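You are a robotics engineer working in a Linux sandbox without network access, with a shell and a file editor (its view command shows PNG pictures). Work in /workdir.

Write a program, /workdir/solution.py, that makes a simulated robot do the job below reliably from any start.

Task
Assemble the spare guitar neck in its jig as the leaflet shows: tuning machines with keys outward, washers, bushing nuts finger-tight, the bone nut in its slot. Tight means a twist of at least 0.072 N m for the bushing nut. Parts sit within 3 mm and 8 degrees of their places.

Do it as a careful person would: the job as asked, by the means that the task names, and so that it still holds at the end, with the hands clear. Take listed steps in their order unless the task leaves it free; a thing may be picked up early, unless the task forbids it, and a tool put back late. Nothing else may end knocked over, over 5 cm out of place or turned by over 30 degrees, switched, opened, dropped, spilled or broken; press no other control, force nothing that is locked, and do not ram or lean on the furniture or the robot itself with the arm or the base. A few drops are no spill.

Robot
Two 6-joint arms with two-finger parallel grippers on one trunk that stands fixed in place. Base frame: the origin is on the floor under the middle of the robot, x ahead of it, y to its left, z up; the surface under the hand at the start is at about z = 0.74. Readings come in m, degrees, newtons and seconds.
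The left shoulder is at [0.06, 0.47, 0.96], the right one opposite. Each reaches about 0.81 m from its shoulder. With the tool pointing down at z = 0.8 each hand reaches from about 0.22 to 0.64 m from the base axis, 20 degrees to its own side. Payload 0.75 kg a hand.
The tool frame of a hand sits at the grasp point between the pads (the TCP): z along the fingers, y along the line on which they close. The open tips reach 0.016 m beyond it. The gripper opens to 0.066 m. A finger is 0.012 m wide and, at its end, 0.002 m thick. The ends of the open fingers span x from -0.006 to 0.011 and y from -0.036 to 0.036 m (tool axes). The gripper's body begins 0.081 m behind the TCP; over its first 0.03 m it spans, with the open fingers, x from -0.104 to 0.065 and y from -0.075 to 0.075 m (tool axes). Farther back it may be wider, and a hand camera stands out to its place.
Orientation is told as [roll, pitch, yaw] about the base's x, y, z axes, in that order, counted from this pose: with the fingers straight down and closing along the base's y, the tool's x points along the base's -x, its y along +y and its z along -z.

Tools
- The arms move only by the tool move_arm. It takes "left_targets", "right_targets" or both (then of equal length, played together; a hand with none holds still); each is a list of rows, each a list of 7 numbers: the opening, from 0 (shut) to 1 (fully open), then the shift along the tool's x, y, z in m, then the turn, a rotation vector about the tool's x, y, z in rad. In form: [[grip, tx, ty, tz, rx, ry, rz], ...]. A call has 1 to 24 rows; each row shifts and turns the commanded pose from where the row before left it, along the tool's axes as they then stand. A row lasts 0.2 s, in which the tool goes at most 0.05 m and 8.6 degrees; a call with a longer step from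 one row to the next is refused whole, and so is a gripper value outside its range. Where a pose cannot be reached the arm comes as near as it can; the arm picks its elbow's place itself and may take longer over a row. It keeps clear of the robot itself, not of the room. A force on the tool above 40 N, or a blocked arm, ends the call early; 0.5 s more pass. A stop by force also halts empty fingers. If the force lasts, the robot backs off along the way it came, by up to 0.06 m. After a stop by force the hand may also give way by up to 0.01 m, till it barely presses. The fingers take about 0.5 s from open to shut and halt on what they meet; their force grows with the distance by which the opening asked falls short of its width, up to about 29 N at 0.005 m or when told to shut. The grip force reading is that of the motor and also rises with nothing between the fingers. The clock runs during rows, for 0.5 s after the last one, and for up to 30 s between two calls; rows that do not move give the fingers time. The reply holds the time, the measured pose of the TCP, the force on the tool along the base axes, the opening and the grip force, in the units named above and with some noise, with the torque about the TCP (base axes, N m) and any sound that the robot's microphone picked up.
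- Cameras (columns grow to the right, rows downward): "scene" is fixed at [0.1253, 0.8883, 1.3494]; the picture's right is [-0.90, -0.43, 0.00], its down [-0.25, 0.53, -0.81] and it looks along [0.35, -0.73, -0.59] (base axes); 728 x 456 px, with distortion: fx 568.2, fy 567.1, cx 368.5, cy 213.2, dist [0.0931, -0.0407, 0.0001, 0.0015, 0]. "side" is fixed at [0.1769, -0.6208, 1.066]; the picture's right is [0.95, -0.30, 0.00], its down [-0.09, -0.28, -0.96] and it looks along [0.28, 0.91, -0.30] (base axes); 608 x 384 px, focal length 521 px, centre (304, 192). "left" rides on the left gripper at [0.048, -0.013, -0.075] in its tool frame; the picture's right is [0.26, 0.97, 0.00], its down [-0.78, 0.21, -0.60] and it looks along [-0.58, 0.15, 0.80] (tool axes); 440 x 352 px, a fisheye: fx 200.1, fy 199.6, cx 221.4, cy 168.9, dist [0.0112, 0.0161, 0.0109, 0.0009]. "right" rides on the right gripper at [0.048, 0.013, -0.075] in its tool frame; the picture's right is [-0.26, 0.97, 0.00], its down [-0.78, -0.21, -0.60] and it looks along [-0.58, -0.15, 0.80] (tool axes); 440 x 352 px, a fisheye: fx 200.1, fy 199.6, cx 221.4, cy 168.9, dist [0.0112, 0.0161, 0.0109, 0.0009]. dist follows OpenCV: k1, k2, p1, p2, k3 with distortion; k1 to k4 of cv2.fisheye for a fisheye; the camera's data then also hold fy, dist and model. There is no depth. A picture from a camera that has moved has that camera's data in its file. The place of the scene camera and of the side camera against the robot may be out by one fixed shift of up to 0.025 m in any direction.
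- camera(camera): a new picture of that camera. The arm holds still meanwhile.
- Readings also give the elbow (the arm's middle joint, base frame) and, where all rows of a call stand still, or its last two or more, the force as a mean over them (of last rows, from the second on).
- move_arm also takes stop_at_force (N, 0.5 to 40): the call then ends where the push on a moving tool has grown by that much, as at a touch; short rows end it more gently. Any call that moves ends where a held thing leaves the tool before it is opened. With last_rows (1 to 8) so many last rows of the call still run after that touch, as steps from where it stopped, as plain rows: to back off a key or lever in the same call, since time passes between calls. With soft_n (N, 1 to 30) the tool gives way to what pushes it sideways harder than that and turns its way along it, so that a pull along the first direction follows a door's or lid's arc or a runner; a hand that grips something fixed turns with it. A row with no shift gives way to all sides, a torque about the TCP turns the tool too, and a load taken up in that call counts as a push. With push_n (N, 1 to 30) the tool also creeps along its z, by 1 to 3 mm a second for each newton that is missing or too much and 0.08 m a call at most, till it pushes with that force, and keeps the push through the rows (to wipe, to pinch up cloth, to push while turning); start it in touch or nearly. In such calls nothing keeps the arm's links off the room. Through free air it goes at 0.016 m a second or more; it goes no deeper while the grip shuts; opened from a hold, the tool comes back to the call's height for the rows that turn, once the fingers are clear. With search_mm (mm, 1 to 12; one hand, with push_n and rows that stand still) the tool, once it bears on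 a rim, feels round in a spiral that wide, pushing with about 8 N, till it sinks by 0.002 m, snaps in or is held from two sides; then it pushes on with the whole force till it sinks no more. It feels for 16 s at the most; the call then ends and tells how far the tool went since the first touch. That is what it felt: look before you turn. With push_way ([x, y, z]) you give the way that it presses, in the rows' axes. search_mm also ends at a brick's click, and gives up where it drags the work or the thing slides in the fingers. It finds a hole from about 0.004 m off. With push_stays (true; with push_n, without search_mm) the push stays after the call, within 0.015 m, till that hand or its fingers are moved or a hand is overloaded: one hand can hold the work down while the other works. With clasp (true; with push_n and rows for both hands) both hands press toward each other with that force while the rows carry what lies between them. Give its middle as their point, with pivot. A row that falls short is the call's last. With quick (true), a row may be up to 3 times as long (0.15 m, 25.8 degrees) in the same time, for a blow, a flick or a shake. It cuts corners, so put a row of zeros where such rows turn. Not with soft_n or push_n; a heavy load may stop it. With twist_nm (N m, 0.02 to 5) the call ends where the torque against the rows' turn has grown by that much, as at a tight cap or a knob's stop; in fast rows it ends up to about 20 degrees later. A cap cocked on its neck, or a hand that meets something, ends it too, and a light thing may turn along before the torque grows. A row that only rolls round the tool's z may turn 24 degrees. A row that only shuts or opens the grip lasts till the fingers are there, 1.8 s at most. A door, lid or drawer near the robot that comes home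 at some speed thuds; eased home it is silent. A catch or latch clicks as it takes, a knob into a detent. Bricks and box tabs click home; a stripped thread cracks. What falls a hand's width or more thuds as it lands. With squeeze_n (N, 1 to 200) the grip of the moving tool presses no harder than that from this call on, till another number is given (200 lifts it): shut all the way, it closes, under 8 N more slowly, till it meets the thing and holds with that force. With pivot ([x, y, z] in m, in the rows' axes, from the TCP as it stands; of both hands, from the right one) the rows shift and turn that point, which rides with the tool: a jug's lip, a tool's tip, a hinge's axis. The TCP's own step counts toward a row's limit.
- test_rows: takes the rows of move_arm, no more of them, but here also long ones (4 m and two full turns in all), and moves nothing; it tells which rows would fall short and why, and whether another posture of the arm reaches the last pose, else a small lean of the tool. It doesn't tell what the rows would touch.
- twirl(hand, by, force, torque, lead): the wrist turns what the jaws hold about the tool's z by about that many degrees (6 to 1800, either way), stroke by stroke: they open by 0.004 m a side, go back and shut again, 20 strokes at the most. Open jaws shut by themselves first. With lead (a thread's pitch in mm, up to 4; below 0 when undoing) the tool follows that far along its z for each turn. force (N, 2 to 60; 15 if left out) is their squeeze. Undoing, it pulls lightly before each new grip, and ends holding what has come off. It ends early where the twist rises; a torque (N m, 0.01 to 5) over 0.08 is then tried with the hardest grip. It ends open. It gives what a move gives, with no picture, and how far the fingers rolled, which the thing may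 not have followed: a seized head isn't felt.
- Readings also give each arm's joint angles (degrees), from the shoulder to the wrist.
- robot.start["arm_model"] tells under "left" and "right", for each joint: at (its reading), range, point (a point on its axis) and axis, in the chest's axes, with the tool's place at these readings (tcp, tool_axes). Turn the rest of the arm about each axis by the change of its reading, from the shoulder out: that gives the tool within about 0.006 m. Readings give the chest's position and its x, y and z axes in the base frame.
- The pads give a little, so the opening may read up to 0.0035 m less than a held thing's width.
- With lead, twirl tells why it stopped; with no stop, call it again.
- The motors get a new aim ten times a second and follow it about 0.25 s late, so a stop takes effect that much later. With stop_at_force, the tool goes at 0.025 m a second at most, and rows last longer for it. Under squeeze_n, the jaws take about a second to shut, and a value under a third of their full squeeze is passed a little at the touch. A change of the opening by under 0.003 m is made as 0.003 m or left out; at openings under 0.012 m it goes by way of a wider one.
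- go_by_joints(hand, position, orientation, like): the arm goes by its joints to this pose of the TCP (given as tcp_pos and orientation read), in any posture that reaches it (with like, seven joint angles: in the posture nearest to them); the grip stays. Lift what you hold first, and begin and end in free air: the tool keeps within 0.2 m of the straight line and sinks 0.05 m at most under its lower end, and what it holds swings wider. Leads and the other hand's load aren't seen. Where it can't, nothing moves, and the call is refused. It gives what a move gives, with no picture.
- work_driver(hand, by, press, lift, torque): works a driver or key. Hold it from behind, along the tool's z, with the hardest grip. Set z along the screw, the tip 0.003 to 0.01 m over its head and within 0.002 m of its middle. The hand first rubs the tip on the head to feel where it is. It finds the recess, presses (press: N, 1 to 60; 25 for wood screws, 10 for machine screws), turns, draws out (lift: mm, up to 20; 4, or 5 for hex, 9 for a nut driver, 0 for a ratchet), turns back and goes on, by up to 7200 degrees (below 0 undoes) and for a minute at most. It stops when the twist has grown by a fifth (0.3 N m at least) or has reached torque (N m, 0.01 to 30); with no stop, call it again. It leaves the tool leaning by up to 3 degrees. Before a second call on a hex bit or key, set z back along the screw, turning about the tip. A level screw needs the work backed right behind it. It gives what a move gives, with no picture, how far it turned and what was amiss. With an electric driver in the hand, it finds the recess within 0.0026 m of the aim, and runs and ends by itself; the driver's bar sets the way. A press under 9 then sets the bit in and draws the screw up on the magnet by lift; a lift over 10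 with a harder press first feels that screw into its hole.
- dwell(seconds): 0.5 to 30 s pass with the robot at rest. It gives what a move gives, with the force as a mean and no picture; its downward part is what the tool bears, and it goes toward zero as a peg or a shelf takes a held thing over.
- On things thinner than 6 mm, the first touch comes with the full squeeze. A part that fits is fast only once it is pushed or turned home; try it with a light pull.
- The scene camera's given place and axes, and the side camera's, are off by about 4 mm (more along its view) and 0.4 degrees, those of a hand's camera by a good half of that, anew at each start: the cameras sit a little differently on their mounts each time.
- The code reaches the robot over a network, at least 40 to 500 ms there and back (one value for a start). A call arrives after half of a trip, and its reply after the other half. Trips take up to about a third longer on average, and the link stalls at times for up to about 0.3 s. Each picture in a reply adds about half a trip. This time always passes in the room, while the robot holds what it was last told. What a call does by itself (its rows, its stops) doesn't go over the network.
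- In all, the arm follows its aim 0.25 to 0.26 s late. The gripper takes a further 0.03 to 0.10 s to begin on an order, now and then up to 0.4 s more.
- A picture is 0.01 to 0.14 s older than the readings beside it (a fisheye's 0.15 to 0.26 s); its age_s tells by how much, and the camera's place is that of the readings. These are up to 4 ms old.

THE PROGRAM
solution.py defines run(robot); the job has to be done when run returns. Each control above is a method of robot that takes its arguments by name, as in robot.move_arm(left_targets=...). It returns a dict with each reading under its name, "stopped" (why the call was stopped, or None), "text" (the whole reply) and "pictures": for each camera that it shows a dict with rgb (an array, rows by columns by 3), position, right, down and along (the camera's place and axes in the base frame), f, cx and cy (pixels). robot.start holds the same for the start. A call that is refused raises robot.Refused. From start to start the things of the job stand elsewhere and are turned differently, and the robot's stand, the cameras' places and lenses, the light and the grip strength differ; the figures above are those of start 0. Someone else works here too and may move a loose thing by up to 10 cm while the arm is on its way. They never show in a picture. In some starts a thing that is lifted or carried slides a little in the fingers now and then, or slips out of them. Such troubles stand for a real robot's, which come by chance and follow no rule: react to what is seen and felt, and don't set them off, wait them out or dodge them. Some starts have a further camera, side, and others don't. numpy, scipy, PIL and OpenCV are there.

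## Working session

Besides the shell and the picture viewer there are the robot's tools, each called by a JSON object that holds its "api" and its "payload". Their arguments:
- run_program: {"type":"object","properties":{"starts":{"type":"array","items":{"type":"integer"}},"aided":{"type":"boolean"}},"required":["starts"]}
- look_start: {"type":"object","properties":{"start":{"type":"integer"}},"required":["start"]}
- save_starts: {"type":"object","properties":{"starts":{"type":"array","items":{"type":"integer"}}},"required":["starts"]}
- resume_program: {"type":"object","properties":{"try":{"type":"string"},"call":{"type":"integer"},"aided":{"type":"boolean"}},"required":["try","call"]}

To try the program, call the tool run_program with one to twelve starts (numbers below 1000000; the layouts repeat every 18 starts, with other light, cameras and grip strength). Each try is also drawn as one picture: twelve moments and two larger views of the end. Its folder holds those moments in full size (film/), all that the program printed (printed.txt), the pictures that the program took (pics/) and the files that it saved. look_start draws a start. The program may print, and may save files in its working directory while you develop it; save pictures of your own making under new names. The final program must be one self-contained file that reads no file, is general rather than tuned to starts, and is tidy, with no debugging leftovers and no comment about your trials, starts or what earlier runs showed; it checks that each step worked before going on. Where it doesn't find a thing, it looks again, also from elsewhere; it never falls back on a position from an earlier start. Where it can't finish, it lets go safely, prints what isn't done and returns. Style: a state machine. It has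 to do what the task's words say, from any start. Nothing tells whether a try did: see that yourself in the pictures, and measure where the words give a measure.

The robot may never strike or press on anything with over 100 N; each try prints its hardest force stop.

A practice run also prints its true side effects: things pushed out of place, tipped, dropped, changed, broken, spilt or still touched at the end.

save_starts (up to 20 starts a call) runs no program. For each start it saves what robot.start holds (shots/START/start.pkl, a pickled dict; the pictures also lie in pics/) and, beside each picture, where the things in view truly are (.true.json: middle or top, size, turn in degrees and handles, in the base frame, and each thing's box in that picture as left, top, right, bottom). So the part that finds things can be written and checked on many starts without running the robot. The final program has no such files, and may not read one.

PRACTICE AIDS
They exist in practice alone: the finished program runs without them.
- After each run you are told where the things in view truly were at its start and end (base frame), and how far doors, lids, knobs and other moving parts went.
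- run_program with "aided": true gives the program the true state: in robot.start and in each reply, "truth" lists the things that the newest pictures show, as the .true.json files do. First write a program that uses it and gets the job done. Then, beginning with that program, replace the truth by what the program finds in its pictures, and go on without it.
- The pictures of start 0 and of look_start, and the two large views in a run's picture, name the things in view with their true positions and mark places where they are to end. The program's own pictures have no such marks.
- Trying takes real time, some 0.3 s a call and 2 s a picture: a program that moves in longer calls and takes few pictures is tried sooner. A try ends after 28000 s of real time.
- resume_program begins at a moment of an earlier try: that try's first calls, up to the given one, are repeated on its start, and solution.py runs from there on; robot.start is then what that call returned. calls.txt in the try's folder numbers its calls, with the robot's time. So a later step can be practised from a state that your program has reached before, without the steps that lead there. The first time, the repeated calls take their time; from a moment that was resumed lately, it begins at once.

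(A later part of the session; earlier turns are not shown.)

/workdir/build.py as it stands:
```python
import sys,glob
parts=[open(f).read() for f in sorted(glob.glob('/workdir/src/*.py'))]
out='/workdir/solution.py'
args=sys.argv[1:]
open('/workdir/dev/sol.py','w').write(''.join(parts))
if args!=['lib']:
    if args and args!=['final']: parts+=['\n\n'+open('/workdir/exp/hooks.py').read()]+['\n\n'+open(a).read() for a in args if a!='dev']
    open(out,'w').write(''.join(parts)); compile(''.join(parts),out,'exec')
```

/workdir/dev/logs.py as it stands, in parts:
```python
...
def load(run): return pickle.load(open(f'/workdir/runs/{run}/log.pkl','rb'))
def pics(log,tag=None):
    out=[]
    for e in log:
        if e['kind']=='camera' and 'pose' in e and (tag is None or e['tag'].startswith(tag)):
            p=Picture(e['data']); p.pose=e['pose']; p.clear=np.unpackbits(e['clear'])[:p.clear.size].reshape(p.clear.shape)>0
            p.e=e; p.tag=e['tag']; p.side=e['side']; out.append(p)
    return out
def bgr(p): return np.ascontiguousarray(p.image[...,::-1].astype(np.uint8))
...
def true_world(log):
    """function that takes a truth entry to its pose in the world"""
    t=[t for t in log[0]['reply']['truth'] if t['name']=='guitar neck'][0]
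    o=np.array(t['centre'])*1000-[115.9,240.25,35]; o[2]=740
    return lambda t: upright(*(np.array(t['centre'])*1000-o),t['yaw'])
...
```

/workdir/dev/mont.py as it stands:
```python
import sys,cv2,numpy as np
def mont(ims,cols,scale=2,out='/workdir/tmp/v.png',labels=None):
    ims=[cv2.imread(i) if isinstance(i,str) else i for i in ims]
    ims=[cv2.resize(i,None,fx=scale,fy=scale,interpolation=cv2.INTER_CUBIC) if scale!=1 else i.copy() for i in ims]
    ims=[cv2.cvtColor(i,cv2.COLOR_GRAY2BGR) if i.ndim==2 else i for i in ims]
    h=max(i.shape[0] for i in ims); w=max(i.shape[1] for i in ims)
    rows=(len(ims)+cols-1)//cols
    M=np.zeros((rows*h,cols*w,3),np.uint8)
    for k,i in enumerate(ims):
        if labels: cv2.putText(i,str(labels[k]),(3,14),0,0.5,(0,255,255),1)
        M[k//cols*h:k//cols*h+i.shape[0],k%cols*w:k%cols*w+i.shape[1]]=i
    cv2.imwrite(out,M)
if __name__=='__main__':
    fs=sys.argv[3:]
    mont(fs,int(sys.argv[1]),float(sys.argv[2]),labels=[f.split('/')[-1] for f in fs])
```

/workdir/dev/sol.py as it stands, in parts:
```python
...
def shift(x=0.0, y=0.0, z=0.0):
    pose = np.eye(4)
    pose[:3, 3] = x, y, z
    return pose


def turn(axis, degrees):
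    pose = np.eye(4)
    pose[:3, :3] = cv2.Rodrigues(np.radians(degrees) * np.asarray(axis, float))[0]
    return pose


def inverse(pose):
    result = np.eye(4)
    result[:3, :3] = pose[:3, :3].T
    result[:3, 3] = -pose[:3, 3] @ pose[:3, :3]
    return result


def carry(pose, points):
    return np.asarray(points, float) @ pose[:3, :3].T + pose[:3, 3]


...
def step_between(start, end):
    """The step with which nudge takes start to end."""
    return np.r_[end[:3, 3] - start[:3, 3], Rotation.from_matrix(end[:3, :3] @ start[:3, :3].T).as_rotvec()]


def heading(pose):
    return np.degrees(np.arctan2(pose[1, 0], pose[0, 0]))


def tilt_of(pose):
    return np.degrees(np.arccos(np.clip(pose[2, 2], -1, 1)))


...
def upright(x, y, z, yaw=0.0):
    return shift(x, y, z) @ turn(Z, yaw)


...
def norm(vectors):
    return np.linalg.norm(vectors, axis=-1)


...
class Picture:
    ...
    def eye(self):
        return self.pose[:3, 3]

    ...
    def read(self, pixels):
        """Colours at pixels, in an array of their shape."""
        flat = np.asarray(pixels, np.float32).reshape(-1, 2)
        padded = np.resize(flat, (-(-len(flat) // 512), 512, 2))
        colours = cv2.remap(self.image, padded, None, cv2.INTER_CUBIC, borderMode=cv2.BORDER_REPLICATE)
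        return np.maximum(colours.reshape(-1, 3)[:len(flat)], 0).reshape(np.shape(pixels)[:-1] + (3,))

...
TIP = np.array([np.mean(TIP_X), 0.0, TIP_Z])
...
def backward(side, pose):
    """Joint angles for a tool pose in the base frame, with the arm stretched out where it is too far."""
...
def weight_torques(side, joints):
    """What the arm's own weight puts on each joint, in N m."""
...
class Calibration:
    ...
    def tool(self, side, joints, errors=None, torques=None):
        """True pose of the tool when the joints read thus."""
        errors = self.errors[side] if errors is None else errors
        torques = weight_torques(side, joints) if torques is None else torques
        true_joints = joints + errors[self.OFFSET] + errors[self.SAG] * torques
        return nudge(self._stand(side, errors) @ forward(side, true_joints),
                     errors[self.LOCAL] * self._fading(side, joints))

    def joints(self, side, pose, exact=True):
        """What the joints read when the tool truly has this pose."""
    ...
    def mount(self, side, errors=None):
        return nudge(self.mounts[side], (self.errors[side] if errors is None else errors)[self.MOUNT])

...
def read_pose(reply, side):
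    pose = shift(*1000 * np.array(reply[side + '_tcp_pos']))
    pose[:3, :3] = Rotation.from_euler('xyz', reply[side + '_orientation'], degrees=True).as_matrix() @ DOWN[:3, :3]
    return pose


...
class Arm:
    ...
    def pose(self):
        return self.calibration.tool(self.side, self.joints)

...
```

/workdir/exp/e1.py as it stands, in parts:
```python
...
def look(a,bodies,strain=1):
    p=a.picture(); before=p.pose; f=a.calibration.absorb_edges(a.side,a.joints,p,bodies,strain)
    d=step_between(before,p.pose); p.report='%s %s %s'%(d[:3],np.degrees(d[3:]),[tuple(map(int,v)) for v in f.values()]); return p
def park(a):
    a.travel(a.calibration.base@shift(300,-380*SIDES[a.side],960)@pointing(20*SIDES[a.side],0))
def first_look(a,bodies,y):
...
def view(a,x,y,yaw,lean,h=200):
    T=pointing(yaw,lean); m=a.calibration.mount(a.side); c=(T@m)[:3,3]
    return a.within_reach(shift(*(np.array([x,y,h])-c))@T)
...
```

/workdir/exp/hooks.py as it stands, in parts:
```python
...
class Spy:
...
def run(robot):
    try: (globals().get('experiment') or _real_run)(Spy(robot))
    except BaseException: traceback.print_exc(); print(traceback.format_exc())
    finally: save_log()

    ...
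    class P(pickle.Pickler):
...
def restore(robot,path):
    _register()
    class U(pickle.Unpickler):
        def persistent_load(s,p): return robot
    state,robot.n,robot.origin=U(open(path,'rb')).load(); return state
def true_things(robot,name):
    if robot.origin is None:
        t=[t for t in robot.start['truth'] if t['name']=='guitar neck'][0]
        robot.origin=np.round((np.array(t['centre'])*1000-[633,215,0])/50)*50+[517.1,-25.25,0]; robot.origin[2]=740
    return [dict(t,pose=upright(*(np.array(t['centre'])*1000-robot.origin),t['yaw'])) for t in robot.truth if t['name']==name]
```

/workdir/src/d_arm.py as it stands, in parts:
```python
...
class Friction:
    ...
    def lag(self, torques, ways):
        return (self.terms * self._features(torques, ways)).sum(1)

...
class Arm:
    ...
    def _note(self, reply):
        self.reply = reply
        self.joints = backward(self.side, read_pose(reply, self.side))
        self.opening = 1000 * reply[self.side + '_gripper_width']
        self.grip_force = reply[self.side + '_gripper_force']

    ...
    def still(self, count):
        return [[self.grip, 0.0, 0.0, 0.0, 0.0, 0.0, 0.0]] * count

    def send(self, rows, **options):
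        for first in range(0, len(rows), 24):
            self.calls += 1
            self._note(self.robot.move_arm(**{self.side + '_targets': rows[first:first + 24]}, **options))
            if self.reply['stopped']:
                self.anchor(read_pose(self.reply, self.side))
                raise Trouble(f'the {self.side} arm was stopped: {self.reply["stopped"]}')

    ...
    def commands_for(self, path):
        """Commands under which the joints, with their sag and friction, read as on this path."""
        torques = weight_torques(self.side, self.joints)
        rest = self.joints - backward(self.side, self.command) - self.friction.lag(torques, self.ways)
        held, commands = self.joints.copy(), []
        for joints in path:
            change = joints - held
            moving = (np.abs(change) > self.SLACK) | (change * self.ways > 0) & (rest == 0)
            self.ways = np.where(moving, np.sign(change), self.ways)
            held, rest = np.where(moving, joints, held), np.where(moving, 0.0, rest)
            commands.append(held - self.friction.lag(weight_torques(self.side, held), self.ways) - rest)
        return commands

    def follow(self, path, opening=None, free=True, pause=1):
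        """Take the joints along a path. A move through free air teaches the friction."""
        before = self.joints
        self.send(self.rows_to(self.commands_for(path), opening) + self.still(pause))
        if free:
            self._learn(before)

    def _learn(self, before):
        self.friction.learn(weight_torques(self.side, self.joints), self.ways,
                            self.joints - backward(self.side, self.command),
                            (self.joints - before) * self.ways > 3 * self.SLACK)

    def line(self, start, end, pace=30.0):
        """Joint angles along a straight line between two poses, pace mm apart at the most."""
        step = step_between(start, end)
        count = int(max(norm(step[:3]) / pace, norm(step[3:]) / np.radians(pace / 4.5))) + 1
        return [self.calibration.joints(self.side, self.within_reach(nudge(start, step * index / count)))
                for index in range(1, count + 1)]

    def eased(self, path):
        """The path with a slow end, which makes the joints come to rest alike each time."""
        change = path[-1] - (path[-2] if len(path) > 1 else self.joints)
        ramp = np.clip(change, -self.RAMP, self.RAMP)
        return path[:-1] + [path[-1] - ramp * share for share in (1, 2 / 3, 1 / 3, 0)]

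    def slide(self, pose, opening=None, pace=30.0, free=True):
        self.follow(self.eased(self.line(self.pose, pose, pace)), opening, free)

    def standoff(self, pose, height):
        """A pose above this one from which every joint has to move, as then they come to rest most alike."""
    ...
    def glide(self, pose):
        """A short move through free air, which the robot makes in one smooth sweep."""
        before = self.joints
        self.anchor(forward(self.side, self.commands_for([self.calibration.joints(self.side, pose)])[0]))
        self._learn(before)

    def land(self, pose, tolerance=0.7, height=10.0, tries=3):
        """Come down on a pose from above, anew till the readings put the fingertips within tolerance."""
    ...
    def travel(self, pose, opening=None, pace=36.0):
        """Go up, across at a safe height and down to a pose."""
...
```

{"api": "run_program", "payload": {"starts": [0], "aided": true}}

```text
start 0: the program ran to its end; ended at 134 s after 87 calls; force stops 0; side effects: nk tuner5 is still touched; picture: runs/011_start0/film.png
truly, at the start (base frame, m): guitar neck middle [0.633, 0.215, 0.775], turned -90.0 degrees; tuning machine middle [0.39, 0.483, 0.76], turned 97.0 degrees; washer middle [0.383, 0.117, 0.749], turned -96.0 degrees; tuning machine middle [0.358, 0.346, 0.76], turned -98.0 degrees; washer middle [0.375, 0.076, 0.749], turned -71.0 degrees; tuning machine middle [0.436, 0.217, 0.76], turned 27.0 degrees; washer middle [0.403, 0.043, 0.757], turned -90.0 degrees; tuning machine middle [0.403, 0.398, 0.76], turned -80.0 degrees; washer middle [0.403, 0.007, 0.757], turned -90.0 degrees; tuning machine middle [0.433, 0.559, 0.76], turned -110.0 degrees; washer middle [0.363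, -0.029, 0.749], turned -91.0 degrees; tuning machine middle [0.347, 0.27, 0.76], turned -62.0 degrees; washer middle [0.403, -0.065, 0.757], turned -90.0 degrees; bone nut middle [0.383, -0.103, 0.76], turned -90.0 degrees; bushing nut middle [0.364, 0.44, 0.746], turned 124.0 degrees; bushing nut middle [0.604, 0.255, 0.746], turned -33.0 degrees
truly, at the end (base frame, m): guitar neck middle [0.633, 0.215, 0.775], turned -90.0 degrees; tuning machine middle [0.39, 0.483, 0.76], turned 97.0 degrees; washer middle [0.383, 0.117, 0.749], turned -96.0 degrees; tuning machine middle [0.358, 0.346, 0.76], turned -98.0 degrees; washer middle [0.375, 0.076, 0.749], turned -71.0 degrees; tuning machine middle [0.436, 0.217, 0.76], turned 27.0 degrees; washer middle [0.403, 0.043, 0.757], turned -90.0 degrees; tuning machine middle [0.403, 0.398, 0.76], turned -80.0 degrees; washer middle [0.403, 0.007, 0.757], turned -90.0 degrees; tuning machine middle [0.433, 0.559, 0.76], turned -110.0 degrees; washer middle [0.363, -0.029, 0.749], turned -91.0 degrees; tuning machine middle [0.48, 0.014, 0.8], turned 90.0 degrees; washer middle [0.403, -0.065, 0.757], turned -90.0 degrees; bone nut middle [0.383, -0.103, 0.76], turned -90.0 degrees; bushing nut middle [0.364, 0.44, 0.746], turned 124.0 degrees; bushing nut middle [0.604, 0.255, 0.746], turned -33.0 degrees
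jig 0.71 [524.  -35.2] 0.0
fingers True [-1.12 -1.55  3.22] [ 0.08 -0.05  0.14]
first right 0.49 [-3.52  5.41] -4.0 [(95, 103), (51, 56), (34, 68), (0, 0)]
fingers False [0. 0. 0.] [0. 0. 0.]
first left 0.58 [  2.77 -15.05] 2.0 [(76, 106), (62, 65), (44, 63), (0, 0)]
== checkpoint surveyed call 32 t=61
[(array([-113.01,  509.98]), -173), (array([-173.16,  373.23]), -8), (array([-74.65, 229.6 ]), 117), (array([-128.08,  420.78]), 10), (array([-97.44, 589.11]), -20), (array([-182.64,  288.58]), 28)]
look [-0.59 -0.53  1.  ] [-0.14 -0.09  0.07] [(5, 5), (63, 66), (0, 0), (0, 0)]
miss [0.5  0.04 0.12]
grip 18.9 28.4 [ 1.3 -1.8  3.4]
held [ 0.23 -0.33  6.82]
grip 18.9 29.1
look [-0.68 -0.12 -2.56] [0.14 0.17 0.14] [(235, 290), (19, 31), (9, 41), (0, 0)]
look [ 0.13 -0.33 -0.25] [-0.01 -0.06  0.01] [(268, 404), (0, 0), (17, 41), (0, 0)]
== checkpoint above call 51 t=92
land [ 0.21 -0.07  0.25] [-10.1  14.2   1.6]
  down [-0.58  1.01  3.25] [-0.05  0.17  0.08] [-6.   6.3  1.7]
  down [-1.26  1.92  2.25] [0.23 0.38 0.1 ] [-3.7  4.8  3.8]
  down [-1.65  2.22  2.26] [0.22 0.58 0.09] [-9.7 12.8  7. ]
  seen [-1.94  2.53  1.8 ] [ 0.28 -0.3  -0.51] [-0.01 -0.   -0.02] [(263, 409), (0, 0), (17, 36), (0, 0)] [(array([-21.9 ,  38.25,  22.  ]), 180, 1)]
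land [-0.18  0.26  1.04] [-11.2  13.9   1.6]
  down [-0.13  1.33  4.16] [ 0.26 -0.1  -0.01] [-5.5  7.6  2.2]
  down [-0.81  2.1   1.78] [0.45 0.11 0.03] [-1.7  3.4  1.8]
  down [-2.04  3.32  1.9 ] [0.73 0.42 0.04] [-0.1 -1.   3.6]
  seen [-1.89  3.29  1.74] [-0.21  0.04 -0.21] [-0.03 -0.03  0.01] [(262, 416), (0, 0), (17, 41), (0, 0)] [(array([-21.9 ,  37.25,  22.  ]), 180, 1)]
land [-0.19 -0.09  0.79] [-11.3  14.4   1. ]
  down [-0.3   1.08  4.2 ] [-0.07  0.28 -0.19] [-7.3  8.1  1.9]
  down [-0.59  0.49  1.12] [-0.26  0.27 -0.14] [-8.1 11.   3.4]
  down [-1.37  0.73  1.22] [-0.17  0.47 -0.17] [-8.2 11.1  4.9]
  seen [-1.56  0.47  0.88] [ 0.23  0.25 -0.32] [ 0.02  0.04 -0.03] [(262, 410), (0, 0), (14, 36), (0, 0)] [(array([-22.9 ,  40.25,  22.  ]), 180, 1)]
land [ 0.36 -0.11  0.85] [-11.2  14.    1.1]
  down [0.02 0.34 2.46] [-0.19  0.22 -0.07] [-9.  12.   1.9]
  down [-1.01  1.79  1.87] [ 0.18  0.53 -0.08] [-4.3  5.2  2.7]
  down [-1.45  2.09  1.78] [ 0.18  0.63 -0.08] [-9.5 11.6  5.8]
  seen [-1.6   2.09  1.49] [ 0.15  0.12 -0.28] [-0.03  0.01 -0.06] [(266, 407), (0, 0), (15, 36), (0, 0)] [(array([-22.9 ,  38.25,  23.  ]), 180, 1)]
```

```bash
cd /workdir; cat > tmp/t.py <<'E'
import sys; sys.path.insert(0,'dev')
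from logs import *
log=load('011_start0'); P=pics(log); print([(p.e['n'],p.tag) for p in P])
Q=[p for p in P if p.tag in('pick','above') or p.tag.startswith('ins')]
ims=[bgr(p)[20:240,130:350] for p in Q[:12]]
mont(ims,4,2,labels=[(p.e['n'],p.tag) for p in Q])
E
python3 tmp/t.py; sed -n 48,60p runs/011_start0/calls.txt | cut -c1-200; ls runs/011_start0
```

```text
[(5, 'first'), (7, 'first'), (10, 'survey'), (12, 'survey'), (14, 'survey'), (16, 'survey'), (19, 'first'), (21, 'first'), (24, 'survey'), (26, 'survey'), (28, 'survey'), (30, 'survey'), (32, 'survey'), (34, 'pick'), (42, 'pick'), (44, 'pick'), (46, 'pick'), (49, 'above'), (51, 'above'), (61, 'ins0'), (63, 'ins0'), (69, 'ins1'), (71, 'ins1'), (77, 'ins2'), (79, 'ins2'), (85, 'ins3'), (87, 'ins3')]
48 89.3 s move_arm
49 89.7 s camera
50 91.8 s move_arm
51 92.1 s camera
52 93.5 s go_by_joints
53 94.7 s go_by_joints
54 95.9 s go_by_joints
55 97.0 s go_by_joints
56 98.2 s go_by_joints
57 99.3 s go_by_joints
58 100.6 s move_arm
59 102.0 s move_arm
60 103.2 s move_arm
calls.txt
film
film.png
log.pkl
pics
printed.txt
solution.py
state_32.pkl
state_51.pkl
```

View /workdir/tmp/v.png

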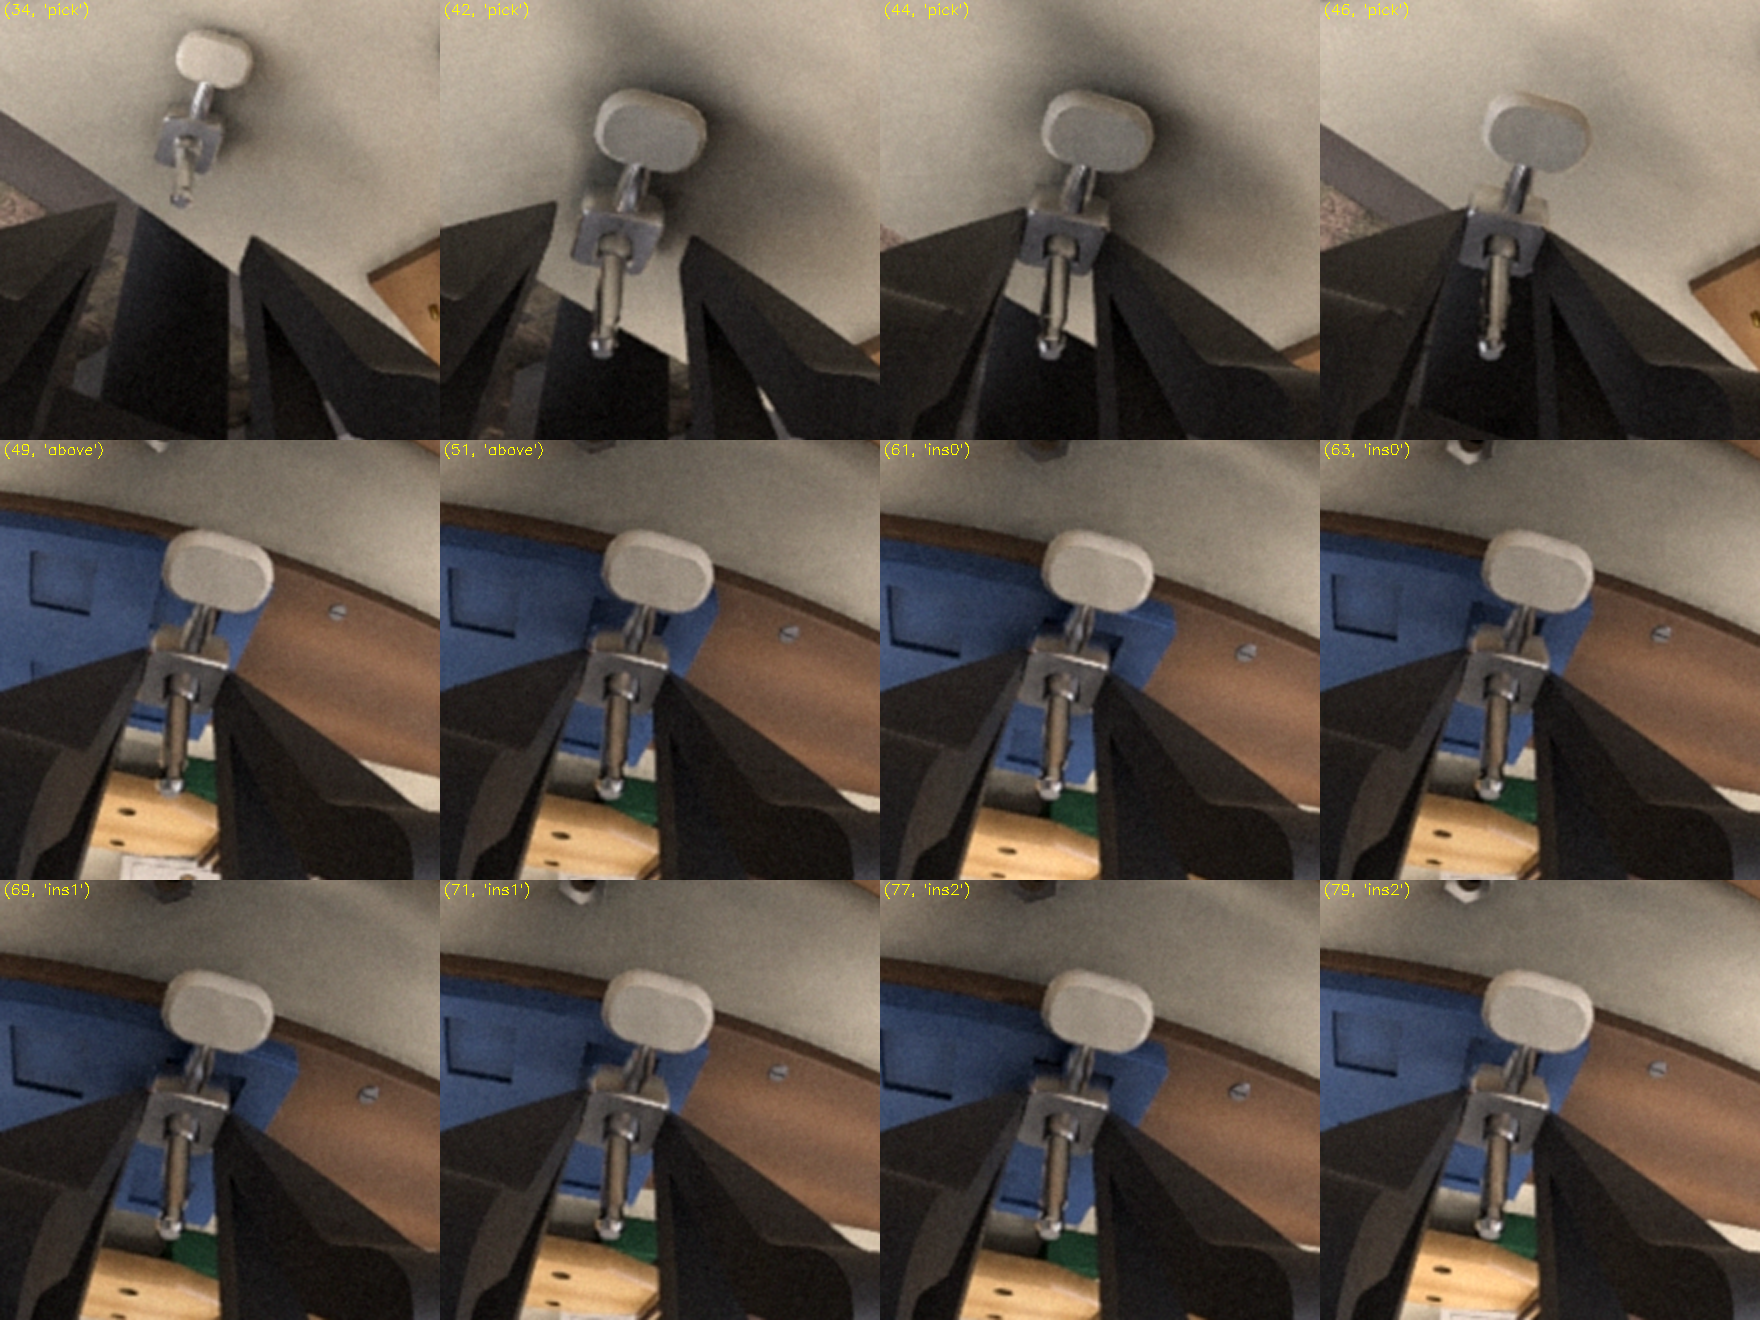

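```bash
cd /workdir; cat >> dev/logs.py <<'E'
import sol as _sol
def state(path):
    class U(pickle.Unpickler):
        def persistent_load(s,p): return None
    return U(open('/workdir/runs/'+path,'rb')).load()[0]
E
cat > tmp/t.py <<'E'
import sys; sys.path.insert(0,'dev')
from logs import *
log=load('011_start0'); P=pics(log); W=true_world(log)
cal,arms,bodies,held=state('011_start0/state_51.pkl')
for p in P[13:]:
    H=p.pose@inverse(cal.mount('left'))@held
    c=carry(H,[14.2,0,20.5])
    t=min([t for t in p.e['reply']['truth'] if t['name']=='tuning machine'],key=lambda t:norm(W(t)[:3,3]-c))
    print(p.e['n'],p.tag,c,W(t)[:3,3],t['foot_top_z'],t['size'],t['tilt'],t['yaw'],round(heading(H),1),round(tilt_of(H),1),p.e['data'].get('age_s'))
print([e['reply'].keys() for e in log if e['kind']=='move_arm'][0])
E
python3 tmp/t.py
```

```text
34 pick [-171.47  294.91   65.34] [-170.1   295.25   20.  ] [0.74, 0.781] [0.022, 0.048, 0.041] 0 -62.0 28.2 0.4 0.22
42 pick [-170.36  295.21   20.14] [-170.1   295.25   20.  ] [0.74, 0.781] [0.022, 0.048, 0.041] 0 -62.0 27.9 0.5 0.214
44 pick [-170.48  295.1    19.77] [-170.1   294.25   20.  ] [0.74, 0.781] [0.022, 0.048, 0.041] 0 -62.0 28.0 0.1 0.221
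46 pick [-170.88  295.05   59.52] [-170.1   294.25   61.  ] [0.78, 0.821] [0.022, 0.048, 0.041] 0 -62.0 28.0 0.1 0.198
49 above [-38.28  39.97  65.34] [-39.1   40.25  67.  ] [0.786, 0.828] [0.022, 0.048, 0.041] 0 90.0 -179.8 0.2 0.218
51 above [-36.07  40.97  49.88] [-37.1   41.25  52.  ] [0.771, 0.813] [0.022, 0.048, 0.041] 1 91.0 -179.7 0.2 0.225
61 ins0 [-35.47  37.51  41.11] [-36.1   38.25  43.  ] [0.762, 0.804] [0.022, 0.048, 0.041] 1 90.0 -179.9 0.6 0.209
63 ins0 [-39.11  40.79  52.98] [-40.1   41.25  55.  ] [0.775, 0.816] [0.022, 0.048, 0.041] 0 90.0 -180.0 0.4 0.226
69 ins1 [-35.49  36.98  41.13] [-36.1   37.25  43.  ] [0.762, 0.804] [0.022, 0.048, 0.041] 1 90.0 -179.9 0.9 0.225
71 ins1 [-38.95  41.96  51.68] [-40.1   42.25  54.  ] [0.773, 0.815] [0.022, 0.048, 0.041] 1 90.0 179.7 0.9 0.222
77 ins2 [-35.86  39.58  40.54] [-37.1   40.25  43.  ] [0.762, 0.804] [0.022, 0.048, 0.041] 1 90.0 179.8 0.5 0.227
79 ins2 [-39.27  41.47  55.19] [-40.1   41.25  58.  ] [0.777, 0.818] [0.022, 0.048, 0.041] 0 90.0 179.8 0.5 0.202
85 ins3 [-35.91  38.08  41.15] [-37.1   38.25  43.  ] [0.763, 0.804] [0.022, 0.048, 0.041] 1 90.0 179.9 0.7 0.201
87 ins3 [-36.58  38.86  57.6 ] [-37.1   39.25  60.  ] [0.779, 0.821] [0.022, 0.048, 0.041] 1 90.0 179.9 0.4 0.212
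dict_keys(['stopped', 'clock', 'left_tcp_pos', 'left_orientation', 'left_ft_force', 'left_wrist_torque', 'left_gripper_width', 'left_gripper_force', 'left_joint angles', 'left_elbow', 'right_tcp_pos', 'right_orientation', 'right_ft_force', 'right_wrist_torque', 'right_gripper_width', 'right_gripper_force', 'right_joint angles', 'right_elbow', "left joints allow a turn about the tool's z of", 'chest position', 'chest axes', 'truth'])
```

```bash
cd /workdir; python3 - <<'E'
s=open('src/d_arm.py').read()
s=s.replace('''        self.joints = backward(self.side, read_pose(reply, self.side))
''','''        self.aimed = self.joints = backward(self.side, read_pose(reply, self.side))
''')
s=s.replace('''        torques = weight_torques(self.side, self.joints)
        rest = self.joints - backward(self.side, self.command) - self.friction.lag(torques, self.ways)
        held, commands = self.joints.copy(), []
''','''        held, commands = self.aimed, []
        rest = held - backward(self.side, self.command) - self.friction.lag(weight_torques(self.side, held), self.ways)
''')
s=s.replace('''        if free:
            self._learn(before)
''','''        if free:
            self._learn(before)
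        else:
            self.aimed = path[-1]
''')
s=s.replace('''    def slide(self, pose, opening=None, pace=30.0, free=True):
        self.follow(self.eased(self.line(self.pose, pose, pace)), opening, free)
''','''    def slide(self, pose, opening=None, pace=30.0):
        self.follow(self.eased(self.line(self.calibration.tool(self.side, self.aimed), pose, pace)), opening)

    def work(self, poses, opening=None, pace=4.0, pause=1):
        """Aim the tool along poses while it touches something; the soft joints press by what it falls short."""
        starts = [self.calibration.tool(self.side, self.aimed)] + poses[:-1]
        path = [joints for start, end in zip(starts, poses) for joints in self.line(start, end, pace)]
        self.follow(path, opening, False, pause)
''')
s=s.replace("change = path[-1] - (path[-2] if len(path) > 1 else self.joints)","change = path[-1] - (path[-2] if len(path) > 1 else self.aimed)")
open('src/d_arm.py','w').write(s)
E
cat > exp/common.py <<'E'
def true_machines(robot):
    out=[]
    for t in true_things(robot,'tuning machine'):
        T=t['pose']@turn(Z,90)@shift(-14.2,0,0); T[2,3]=t['foot_top_z'][0]*1000-740; out.append((T,t['tilt']))
    return out
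def at_tip(point,orient): return shift(*point)@orient@shift(*-TIP)
def force(a): return np.array(a.reply[a.side+'_ft_force'])
def short_survey(cal,arms,bodies):
    L,R=arms['left'],arms['right']
    park(L); first_look(R,bodies,0); TAG[0]='survey'
    for x,y,yaw,lean in [(-160,-10,0,-10),(-20,-160,30,10),(-10,-90,60,10),(-110,-60,90,0)]:
        R.travel(view(R,x,y,yaw,lean)); p=look(R,bodies)
    park(R); first_look(L,bodies,40); TAG[0]='survey'
    for x,y,yaw,lean in [(-150,130,-20,-5),(-160,310,0,-12),(-10,480,0,0),(-20,170,-35,15),(-110,190,-90,0)]:
        L.travel(view(L,x,y,yaw,lean)); p=look(L,bodies)
E
cat > exp/m2.py <<'E'
def experiment(robot):
    cal,arms,bodies,held=restore(robot,'/workdir/runs/011_start0/state_51.pkl'); L=arms['left']
    for a in arms.values(): a.aimed=a.joints
    held=held@shift(0.8,-0.4,1.8)
    goal=upright(-23,40,19,180); A=goal@inverse(held)
    def report(tag):
        H=inverse(goal)@L.pose@held; print('  ',tag,H[:3,3],np.degrees(step_between(np.eye(4),H)[3:]),force(L),'t=%.0f'%robot.clock)
    def seen():
        aimed=L.aimed; p=look(L,bodies,3); report('seen'); L.aimed=aimed
        print('   TRUE',[(m[0][:3,3],round(heading(m[0])),m[1]) for m in true_machines(robot) if norm(m[0][:2,3]-goal[:2,3])<20])
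    def out():
        L.work([shift(z=8)@L.pose]); L.aimed=L.joints; L.slide(shift(z=18)@A); look(L,bodies)
    for k,(dx,dy) in enumerate([(0,0),(1.5,1.5),(-1.5,1.5),(1.5,-1.5),(-1.5,-1.5)]):
        TAG[0]='tilt%d'%k; print('tilt',dx,dy)
        s=1; c=np.array([-10,10*s,0.])
        def pose(a,d,z): return shift(dx,dy,0)@goal@shift(*c)@shift(d,-s*d,z)@turn(Y,-a)@turn(X,-s*a)@shift(*-c)@inverse(held)
        L.glide(L.standoff(pose(7,2.5,1.2),10)); L.glide(pose(7,2.5,1.2)); report('landed')
        L.work([pose(7,-4,1.2)],pace=2); report('pushed')
        L.work([pose(4,-4,-1),pose(0,-4,-5)],pace=3); report('upright')
        L.work([pose(0,0,-8)],pace=3); report('down'); seen(); out()
    for k,(dx,dy) in enumerate([(0,0),(1.5,1.5),(-1.5,1.5),(1.5,-1.5)]):
        TAG[0]='search%d'%k; print('search',dx,dy)
        L.land(shift(dx,dy,4)@A,tries=1); report('landed')
        way=L.pose[:3,:3].T@-Z
        try: L.send(L.still(3),push_n=5,search_mm=4,push_way=[float(v) for v in way])
        except Trouble as e: print(e)
        print(L.reply['text'][:400]); report('searched'); seen()
        L.ways[:]=0; L.glide(shift(z=15)@L.pose); L.slide(shift(z=18)@A); look(L,bodies)
E
python3 build.py exp/e1.py exp/common.py exp/m2.py
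```

```text
(no output)
```

{"api": "resume_program", "payload": {"try": "011_start0", "call": 51, "aided": true}}

```text
start 0: the program ran to its end; ended at 170 s after 38 calls; force stops 0; side effects: nk tuner5 is still touched; picture: runs/012_start0/film.png
truly, at the start (base frame, m): guitar neck middle [0.633, 0.215, 0.775], turned -90.0 degrees; tuning machine middle [0.39, 0.483, 0.76], turned 97.0 degrees; washer middle [0.383, 0.117, 0.749], turned -96.0 degrees; tuning machine middle [0.358, 0.346, 0.76], turned -98.0 degrees; washer middle [0.375, 0.076, 0.749], turned -71.0 degrees; tuning machine middle [0.436, 0.217, 0.76], turned 27.0 degrees; washer middle [0.403, 0.043, 0.757], turned -90.0 degrees; tuning machine middle [0.403, 0.398, 0.76], turned -80.0 degrees; washer middle [0.403, 0.007, 0.757], turned -90.0 degrees; tuning machine middle [0.433, 0.559, 0.76], turned -110.0 degrees; washer middle [0.363, -0.029, 0.749], turned -91.0 degrees; tuning machine middle [0.347, 0.27, 0.76], turned -62.0 degrees; washer middle [0.403, -0.065, 0.757], turned -90.0 degrees; bone nut middle [0.383, -0.103, 0.76], turned -90.0 degrees; bushing nut middle [0.364, 0.44, 0.746], turned 124.0 degrees; bushing nut middle [0.604, 0.255, 0.746], turned -33.0 degrees
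truly, at the end (base frame, m): guitar neck middle [0.633, 0.215, 0.775], turned -90.0 degrees; tuning machine middle [0.39, 0.483, 0.76], turned 97.0 degrees; washer middle [0.383, 0.117, 0.749], turned -96.0 degrees; tuning machine middle [0.358, 0.346, 0.76], turned -98.0 degrees; washer middle [0.375, 0.076, 0.749], turned -71.0 degrees; tuning machine middle [0.436, 0.217, 0.76], turned 27.0 degrees; washer middle [0.403, 0.043, 0.757], turned -90.0 degrees; tuning machine middle [0.403, 0.398, 0.76], turned -80.0 degrees; washer middle [0.403, 0.007, 0.757], turned -90.0 degrees; tuning machine middle [0.433, 0.559, 0.76], turned -110.0 degrees; washer middle [0.363, -0.029, 0.749], turned -91.0 degrees; tuning machine middle [0.466, 0.027, 0.789], turned 88.0 degrees; washer middle [0.403, -0.065, 0.757], turned -90.0 degrees; bone nut middle [0.383, -0.103, 0.76], turned -90.0 degrees; bushing nut middle [0.364, 0.44, 0.746], turned 124.0 degrees; bushing nut middle [0.604, 0.255, 0.746], turned -33.0 degrees
tation=[float(angle) for angle in angles],
                                       ^^^^^^^^^^^^^^^^^^^^^^^^^^^^^^^^^^^^^^^^^^^^^^^
                                       like=self.reply[self.side + '_joint angles']))
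                                       ^^^^^^^^^^^^^^^^^^^^^^^^^^^^^^^^^^^^^^^^^^^^^
  File "solution.py", line 914, in call
    r=f(**kw); s.n+=1; s.clock=r.get('clock',s.clock); s.truth=r.get('truth') or s.truth
           ~~~~~~~~~~~~^^
Refused: it found no way there; nothing moved
Traceback (most recent call last):
  File "solution.py", line 941, in run
    try: (globals().get('experiment') or _real_run)(Spy(robot))
         ~~~~~~~~~~~~~~~~~~~~~~~~~~~~~~~~~~~~~~~~~~^^^^^^^^^^^^
  File "solution.py", line 1043, in experiment
    L.glide(L.standoff(pose(7,2.5,1.2),10)); L.glide(pose(7,2.5,1.2)); report('landed')
                                             ~~~~~~~^^^^^^^^^^^^^^^^^
  File "solution.py", line 859, in glide
    self.anchor(forward(self.side, self.commands_for([self.calibration.joints(self.side, pose)])[0]))
    ~~~~~~~~~~~^^^^^^^^^^^^^^^^^^^^^^^^^^^^^^^^^^^^^^^^^^^^^^^^^^^^^^^^^^^^^^^^^^^^^^^^^^^^^^^^^^^^^^
  File "solution.py", line 931, in _anchor2
    _anchor(self,c); LOG[-1].update(side=self.side,command=self.command,joints=self.joints,ways=self.ways.copy(),pose=self.pose)
    ~~~~~~~^^^^^^^^
  File "solution.py", line 792, in anchor
    self._note(self.robot.go_by_joints(hand=self.side, position=[float(value) for value in command[:3, 3] / 1000],
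               ~~~~~~~~~~~~~~~~~~~~~~~^^^^^^^^^^^^^^^^^^^^^^^^^^^^^^^^^^^^^^^^^^^^^^^^^^^^^^^^^^^^^^^^^^^^^^^^^^^^
  File "solution.py", line 914, in call
    r=f(**kw); s.n+=1; s.clock=r.get('clock',s.clock); s.truth=r.get('truth') or s.truth
Refused: it found no way there; nothing moved
```

```bash
cd /workdir; grep -v "^ *\(File\|~\|\^\)" runs/012_start0/printed.txt | head -40 | cut -c1-220
```

```text
tilt 0 0
   landed [ 14.19 -16.63   5.86] [-6.47 -6.14 -0.55] [  8.4 -11.3   4.1] t=95
   pushed [ 22.26 -26.34   6.09] [-6.44 -6.98 -0.  ] [ 6.9 -7.9 -2.1] t=99
   upright [-0.48 -0.07  0.46] [-0.81 -0.16  0.1 ] [ 8.2 -9.8  4. ] t=104
   down [-0.26 -0.14  0.46] [ 0.13  0.47 -0.08] [ 10.3 -10.9   3. ] t=106
   seen [-0.47 -0.3   0.19] [ 0.14  0.58 -0.07] [ 10.3 -10.9   3. ] t=106
   TRUE [(array([-22.9 ,  40.25,  20.  ]), 180, 1)]
tilt 1.5 1.5
   landed [ 14.04 -20.41   5.36] [-7.09 -6.63 -0.53] [-8.  10.5  2. ] t=114
   pushed [ 20.49 -27.56   5.17] [-6.41 -6.94 -0.39] [ 12.5 -14.3  -2.6] t=118
   upright [-5.76  0.63  3.24] [-0.01  0.4  -0.03] [ 10.5 -10.4   3. ] t=123
   down [-4.74 -0.39  3.  ] [0.83 1.03 0.  ] [ 12.2 -12.1   1.7] t=125
   seen [-4.74 -0.31  3.05] [ 0.88  1.03 -0.06] [ 12.2 -12.1   1.7] t=125
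   TRUE [(array([-18.9 ,  40.25,  21.  ]), 180, 3)]
tilt -1.5 1.5
   landed [ 15.49 -16.18   4.95] [-6.3  -6.61 -0.74] [ 6.8 -9.5  4.6] t=132
   pushed [ 20.99 -26.34   8.46] [-6.51 -6.61 -0.71] [  8.8 -11.2  -2.5] t=136
   upright [-0.59 -0.15 -0.19] [-0.27  0.1  -0.4 ] [ 10.7 -12.2   2.1] t=142
   down [-0.38 -0.36  0.16] [ 0.58  0.73 -0.27] [ 12.8 -13.9  -0.7] t=143
   seen [-0.42 -0.41 -0.04] [ 0.63  0.75 -0.3 ] [ 12.8 -13.9  -0.7] t=143
   TRUE [(array([-22.9 ,  40.25,  19.  ]), 180, 2)]
tilt 1.5 -1.5
   landed [ 15.88 -17.83   4.87] [-6.52 -6.9  -0.88] [-3.9  4.6  1.5] t=151
   pushed [ 22.06 -28.32   4.71] [-6.84 -7.01 -0.93] [ 12.9 -15.4  -0.9] t=155
   upright [-7.37  0.35  2.38] [-0.02  0.81  0.05] [-2.2  4.1 10.5] t=161
   down [-5.48 -0.42  2.43] [ 0.64  1.23 -0.36] [ 12.  -13.9   0.5] t=163
   seen [-5.55 -0.61  2.33] [ 0.69  1.24 -0.37] [ 12.  -13.9   0.5] t=163
   TRUE [(array([-18.9 ,  40.25,  20.  ]), 180, 4)]
tilt -1.5 -1.5
Traceback (most recent call last):
```

```bash
cd /workdir; sed -i 's/s=1; c=np/s=-1; c=np/' exp/m2.py; python3 - <<'E'
h=open('/workdir/exp/hooks.py').read()
h=h.replace("except BaseException: traceback.print_exc(); print(traceback.format_exc())","except BaseException as e: print('CRASH',repr(e),[(f.name,f.lineno) for f in traceback.extract_tb(e.__traceback__)])")
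open('/workdir/exp/hooks.py','w').write(h)
E
python3 build.py exp/e1.py exp/common.py exp/m2.py
```

```text
(no output)
```

{"api": "resume_program", "payload": {"try": "011_start0", "call": 51, "aided": true}}

```text
start 0: the program ran to its end; ended at 269 s after 73 calls; force stops 0; side effects: nk tuner5 is still touched; picture: runs/013_start0/film.png
truly, at the start (base frame, m): guitar neck middle [0.633, 0.215, 0.775], turned -90.0 degrees; tuning machine middle [0.39, 0.483, 0.76], turned 97.0 degrees; washer middle [0.383, 0.117, 0.749], turned -96.0 degrees; tuning machine middle [0.358, 0.346, 0.76], turned -98.0 degrees; washer middle [0.375, 0.076, 0.749], turned -71.0 degrees; tuning machine middle [0.436, 0.217, 0.76], turned 27.0 degrees; washer middle [0.403, 0.043, 0.757], turned -90.0 degrees; tuning machine middle [0.403, 0.398, 0.76], turned -80.0 degrees; washer middle [0.403, 0.007, 0.757], turned -90.0 degrees; tuning machine middle [0.433, 0.559, 0.76], turned -110.0 degrees; washer middle [0.363, -0.029, 0.749], turned -91.0 degrees; tuning machine middle [0.347, 0.27, 0.76], turned -62.0 degrees; washer middle [0.403, -0.065, 0.757], turned -90.0 degrees; bone nut middle [0.383, -0.103, 0.76], turned -90.0 degrees; bushing nut middle [0.364, 0.44, 0.746], turned 124.0 degrees; bushing nut middle [0.604, 0.255, 0.746], turned -33.0 degrees
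truly, at the end (base frame, m): guitar neck middle [0.633, 0.215, 0.775], turned -90.0 degrees; tuning machine middle [0.39, 0.483, 0.76], turned 97.0 degrees; washer middle [0.383, 0.117, 0.749], turned -96.0 degrees; tuning machine middle [0.358, 0.346, 0.76], turned -98.0 degrees; washer middle [0.375, 0.076, 0.749], turned -71.0 degrees; tuning machine middle [0.436, 0.217, 0.76], turned 27.0 degrees; washer middle [0.403, 0.043, 0.757], turned -90.0 degrees; tuning machine middle [0.403, 0.398, 0.76], turned -80.0 degrees; washer middle [0.403, 0.007, 0.757], turned -90.0 degrees; tuning machine middle [0.433, 0.559, 0.76], turned -110.0 degrees; washer middle [0.363, -0.029, 0.749], turned -91.0 degrees; tuning machine middle [0.478, 0.014, 0.8], turned 90.0 degrees; washer middle [0.403, -0.065, 0.757], turned -90.0 degrees; bone nut middle [0.383, -0.103, 0.76], turned -90.0 degrees; bushing nut middle [0.364, 0.44, 0.746], turned 124.0 degrees; bushing nut middle [0.604, 0.255, 0.746], turned -33.0 degrees
: [-0.17, 0.05, -0.14]
left_gripper_width: 0.0189
left_gripper_force: 28.9
left_joint angles: [50.1, 63.3, 0.0, 39.6, -12.5, 65.9, 54.9]
left_elbow: [0.2489, 0.244, 1.0418]
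right_tcp_pos: [0.2917, -0.3717, 0.9622]
right_ori
   searched [-0.76 -0.75  0.16] [ 0.88  0.11 -1.11] [-13.3   9.3   6.1] t=191
   seen [-0.84 -0.54 -0.04] [ 0.92  0.15 -1.15] [-13.3   9.3   6.1] t=191
   TRUE [(array([-22.9,  40. ,  20. ]), 179, 0)]
search 1.5 1.5
   landed [-1.54 -2.18  3.72] [ 0.    0.   -0.03] [-11.7  13.9   1.6] t=198
clock: 215.4
left_tcp_pos: [0.4921, 0.0137, 0.7827]
left_orientation: [-0.5, -16.5, 2.2]
left_ft_force: [-11.4, 14.8, 8.3]
left_mean force: [-1.44, 3.63, 7.62]
left_wrist_torque: [0.03, -0.03, -0.18]
left_gripper_width: 0.0189
left_gripper_force: 29.0
left_joint angles: [50.6, 65.1, 0.0, 36.1, -13.7, 68.9, 56.6]
left_elbow: [0.2491, 0.2399, 1.0319]
right_tcp_pos: [0.2917, -0.3717, 0.9622]
right_or
   searched [-0.28 -0.45 -0.65] [-0.4   0.39  0.27] [-11.4  14.8   8.3] t=215
   seen [-0.22 -0.4  -0.85] [-0.37  0.35  0.29] [-11.4  14.8   8.3] t=215
   TRUE [(array([-23.9 ,  40.25,  19.  ]), 180, 3)]
search -1.5 1.5
   landed [ 1.61 -2.45  2.42] [-0.26 -0.23 -0.18] [-10.7  14.1   0.7] t=222
clock: 240.0
left_tcp_pos: [0.4917, 0.0144, 0.7823]
left_orientation: [-2.0, -17.9, 3.0]
left_ft_force: [12.7, -10.8, 6.7]
left_mean force: [0.29, 0.49, 7.49]
left_wrist_torque: [0.13, 0.1, -0.13]
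left_gripper_width: 0.0189
left_gripper_force: 28.8
left_joint angles: [50.7, 62.4, 0.0, 41.8, -14.5, 64.1, 58.3]
left_elbow: [0.246, 0.243, 1.0459]
right_tcp_pos: [0.2917, -0.3717, 0.9622]
right_orienta
   searched [-0.33 -0.61 -0.95] [1.01 1.84 0.58] [ 12.7 -10.8   6.7] t=240
   seen [-0.67 -0.45 -1.25] [1.07 1.82 0.59] [ 12.7 -10.8   6.7] t=240
   TRUE [(array([-23.9 ,  40.25,  19.  ]), 180, 2)]
search 1.5 -1.5
   landed [-0.73  0.52  3.6 ] [-0.27 -0.18  0.23] [-11.4  13.7   0.9] t=247
clock: 264.4
left_tcp_pos: [0.4944, 0.0086, 0.785]
left_orientation: [-1.8, -17.2, 1.3]
left_ft_force: [4.9, -8.0, 8.9]
left_mean force: [0.31, -0.07, 7.4]
left_wrist_torque: [0.15, 0.09, 0.13]
left_gripper_width: 0.0189
left_gripper_force: 28.2
left_joint angles: [50.6, 64.8, 0.0, 36.4, -13.3, 67.2, 55.5]
left_elbow: [0.2481, 0.2409, 1.034]
right_tcp_pos: [0.2918, -0.3717, 0.9622]
right_orientati
   searched [-3.    5.28  1.63] [ 0.94  1.15 -1.05] [ 4.9 -8.   8.9] t=264
   seen [-2.94  5.27  1.65] [ 0.89  1.15 -1.04] [ 4.9 -8.   8.9] t=264
   TRUE [(array([-20.9,  35. ,  23. ]), 179, 1)]
```

```bash
cd /workdir; grep -E "^(tilt|search|  )" runs/013_start0/printed.txt | head -34 | cut -c1-220; python3 - <<'E'
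import pickle
log=pickle.load(open('runs/013_start0/log.pkl','rb'))
for e in log:
    if 'search_mm' in e.get('args',{}): print([l for l in e['text'].split('\n') if not l.startswith(('left_','right_','chest','clock'))])
E
```

```text
tilt 0 0
   landed [2.7  2.13 4.57] [ 7.08 -7.    0.35] [-12.6  13.2   2.3] t=95
   pushed [-0.29 -0.71  3.96] [ 6.43 -6.99 -0.52] [-7.8  5.1  1.5] t=97
   upright [-0.44 -0.4   0.56] [-0.04 -0.14 -0.12] [-0.8 -1.1  6.3] t=101
   down [-0.57 -0.34  0.39] [-0.44  0.15  0.19] [-15.8  18.8   9.4] t=103
   seen [-0.41 -0.23  0.22] [-0.41  0.15  0.19] [-15.8  18.8   9.4] t=103
   TRUE [(array([-22.9 ,  40.25,  20.  ]), 180, 0)]
tilt 1.5 1.5
   landed [2.3  0.75 4.05] [ 6.8  -7.39  0.42] [-11.6  13.4   1.5] t=110
   pushed [ 0.88 -0.89  3.95] [ 6.72 -7.27 -0.69] [  7.  -10.3  -4.2] t=113
   upright [-0.33 -0.05  0.37] [ 0.03 -0.12 -0.58] [-4.4  4.2  7.5] t=117
   down [-0.41 -0.06  0.28] [-0.27  0.08 -0.19] [-15.8  17.9  10.7] t=119
   seen [-0.62 -0.13 -0.04] [-0.22  0.09 -0.16] [-15.8  17.9  10.7] t=119
   TRUE [(array([-22.9 ,  40.25,  20.  ]), 180, 0)]
tilt -1.5 1.5
   landed [3.56 0.62 4.88] [ 6.79 -7.07  0.47] [-11.8  13.3   3.4] t=126
   pushed [ 1.48 -0.73  5.01] [ 7.25 -7.3  -0.31] [ 11.  -13.4  -3.8] t=128
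   upright [-0.37 -0.31  1.24] [ 0.34  0.46 -0.11] [-10.4  11.4   4.6] t=132
   down [-0.48 -0.05  1.25] [ 0.23  0.76 -0.08] [-9.7 12.   8.1] t=134
   seen [-0.35 -0.41  0.5 ] [0.1  0.64 0.02] [-9.7 12.   8.1] t=134
   TRUE [(array([-22.9 ,  40.25,  19.  ]), 180, 1)]
tilt 1.5 -1.5
   landed [0.24 3.67 4.39] [ 7.06 -6.64  0.54] [-11.3  15.1   2.7] t=142
   pushed [-0.84  2.8   4.03] [ 7.15 -7.19 -0.15] [ 2.8 -5.8  4.1] t=144
   upright [-4.56  4.74  3.64] [ 0.95  0.85 -0.25] [ 7.3 -9.   7.3] t=148
   down [-4.84  4.87  3.75] [1.04 1.06 0.22] [0.4 0.2 7.7] t=150
   seen [-4.79  4.94  3.45] [1.09 1.04 0.16] [0.4 0.2 7.7] t=150
   TRUE [(array([-18.9,  35.5,  22. ]), -179, 1)]
tilt -1.5 -1.5
   landed [3.15 3.7  4.28] [ 6.88 -6.96  0.57] [-11.4  13.7   3.7] t=158
   pushed [-0.07 -0.57  3.52] [ 7.27 -7.06  0.19] [ 13.7 -15.6  -4.2] t=160
   upright [-0.35 -0.42  0.29] [-0.07 -0.   -0.07] [-4.2  3.4  7.6] t=164
   down [-0.37 -0.43  0.21] [-0.38  0.29  0.21] [-14.5  17.8   9.5] t=166
   seen [-0.51 -0.3   0.28] [-0.35  0.32  0.28] [-14.5  17.8   9.5] t=166
["left joints allow a turn about the tool's z of: [230.0, -120.0]", 'the left tool went since the first touch: [0.0004, 0.0006, -0.0003]']
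["left joints allow a turn about the tool's z of: [230.0, -110.0]", 'the left tool went since the first touch: [-0.0026, -0.0001, -0.0036]']
["left joints allow a turn about the tool's z of: [230.0, -110.0]", 'the left tool went since the first touch: [-0.0002, 0.0003, -0.0004]']
["left joints allow a turn about the tool's z of: [230.0, -120.0]", 'the left tool went since the first touch: [0.0002, -0.0015, -0.0001]']
```

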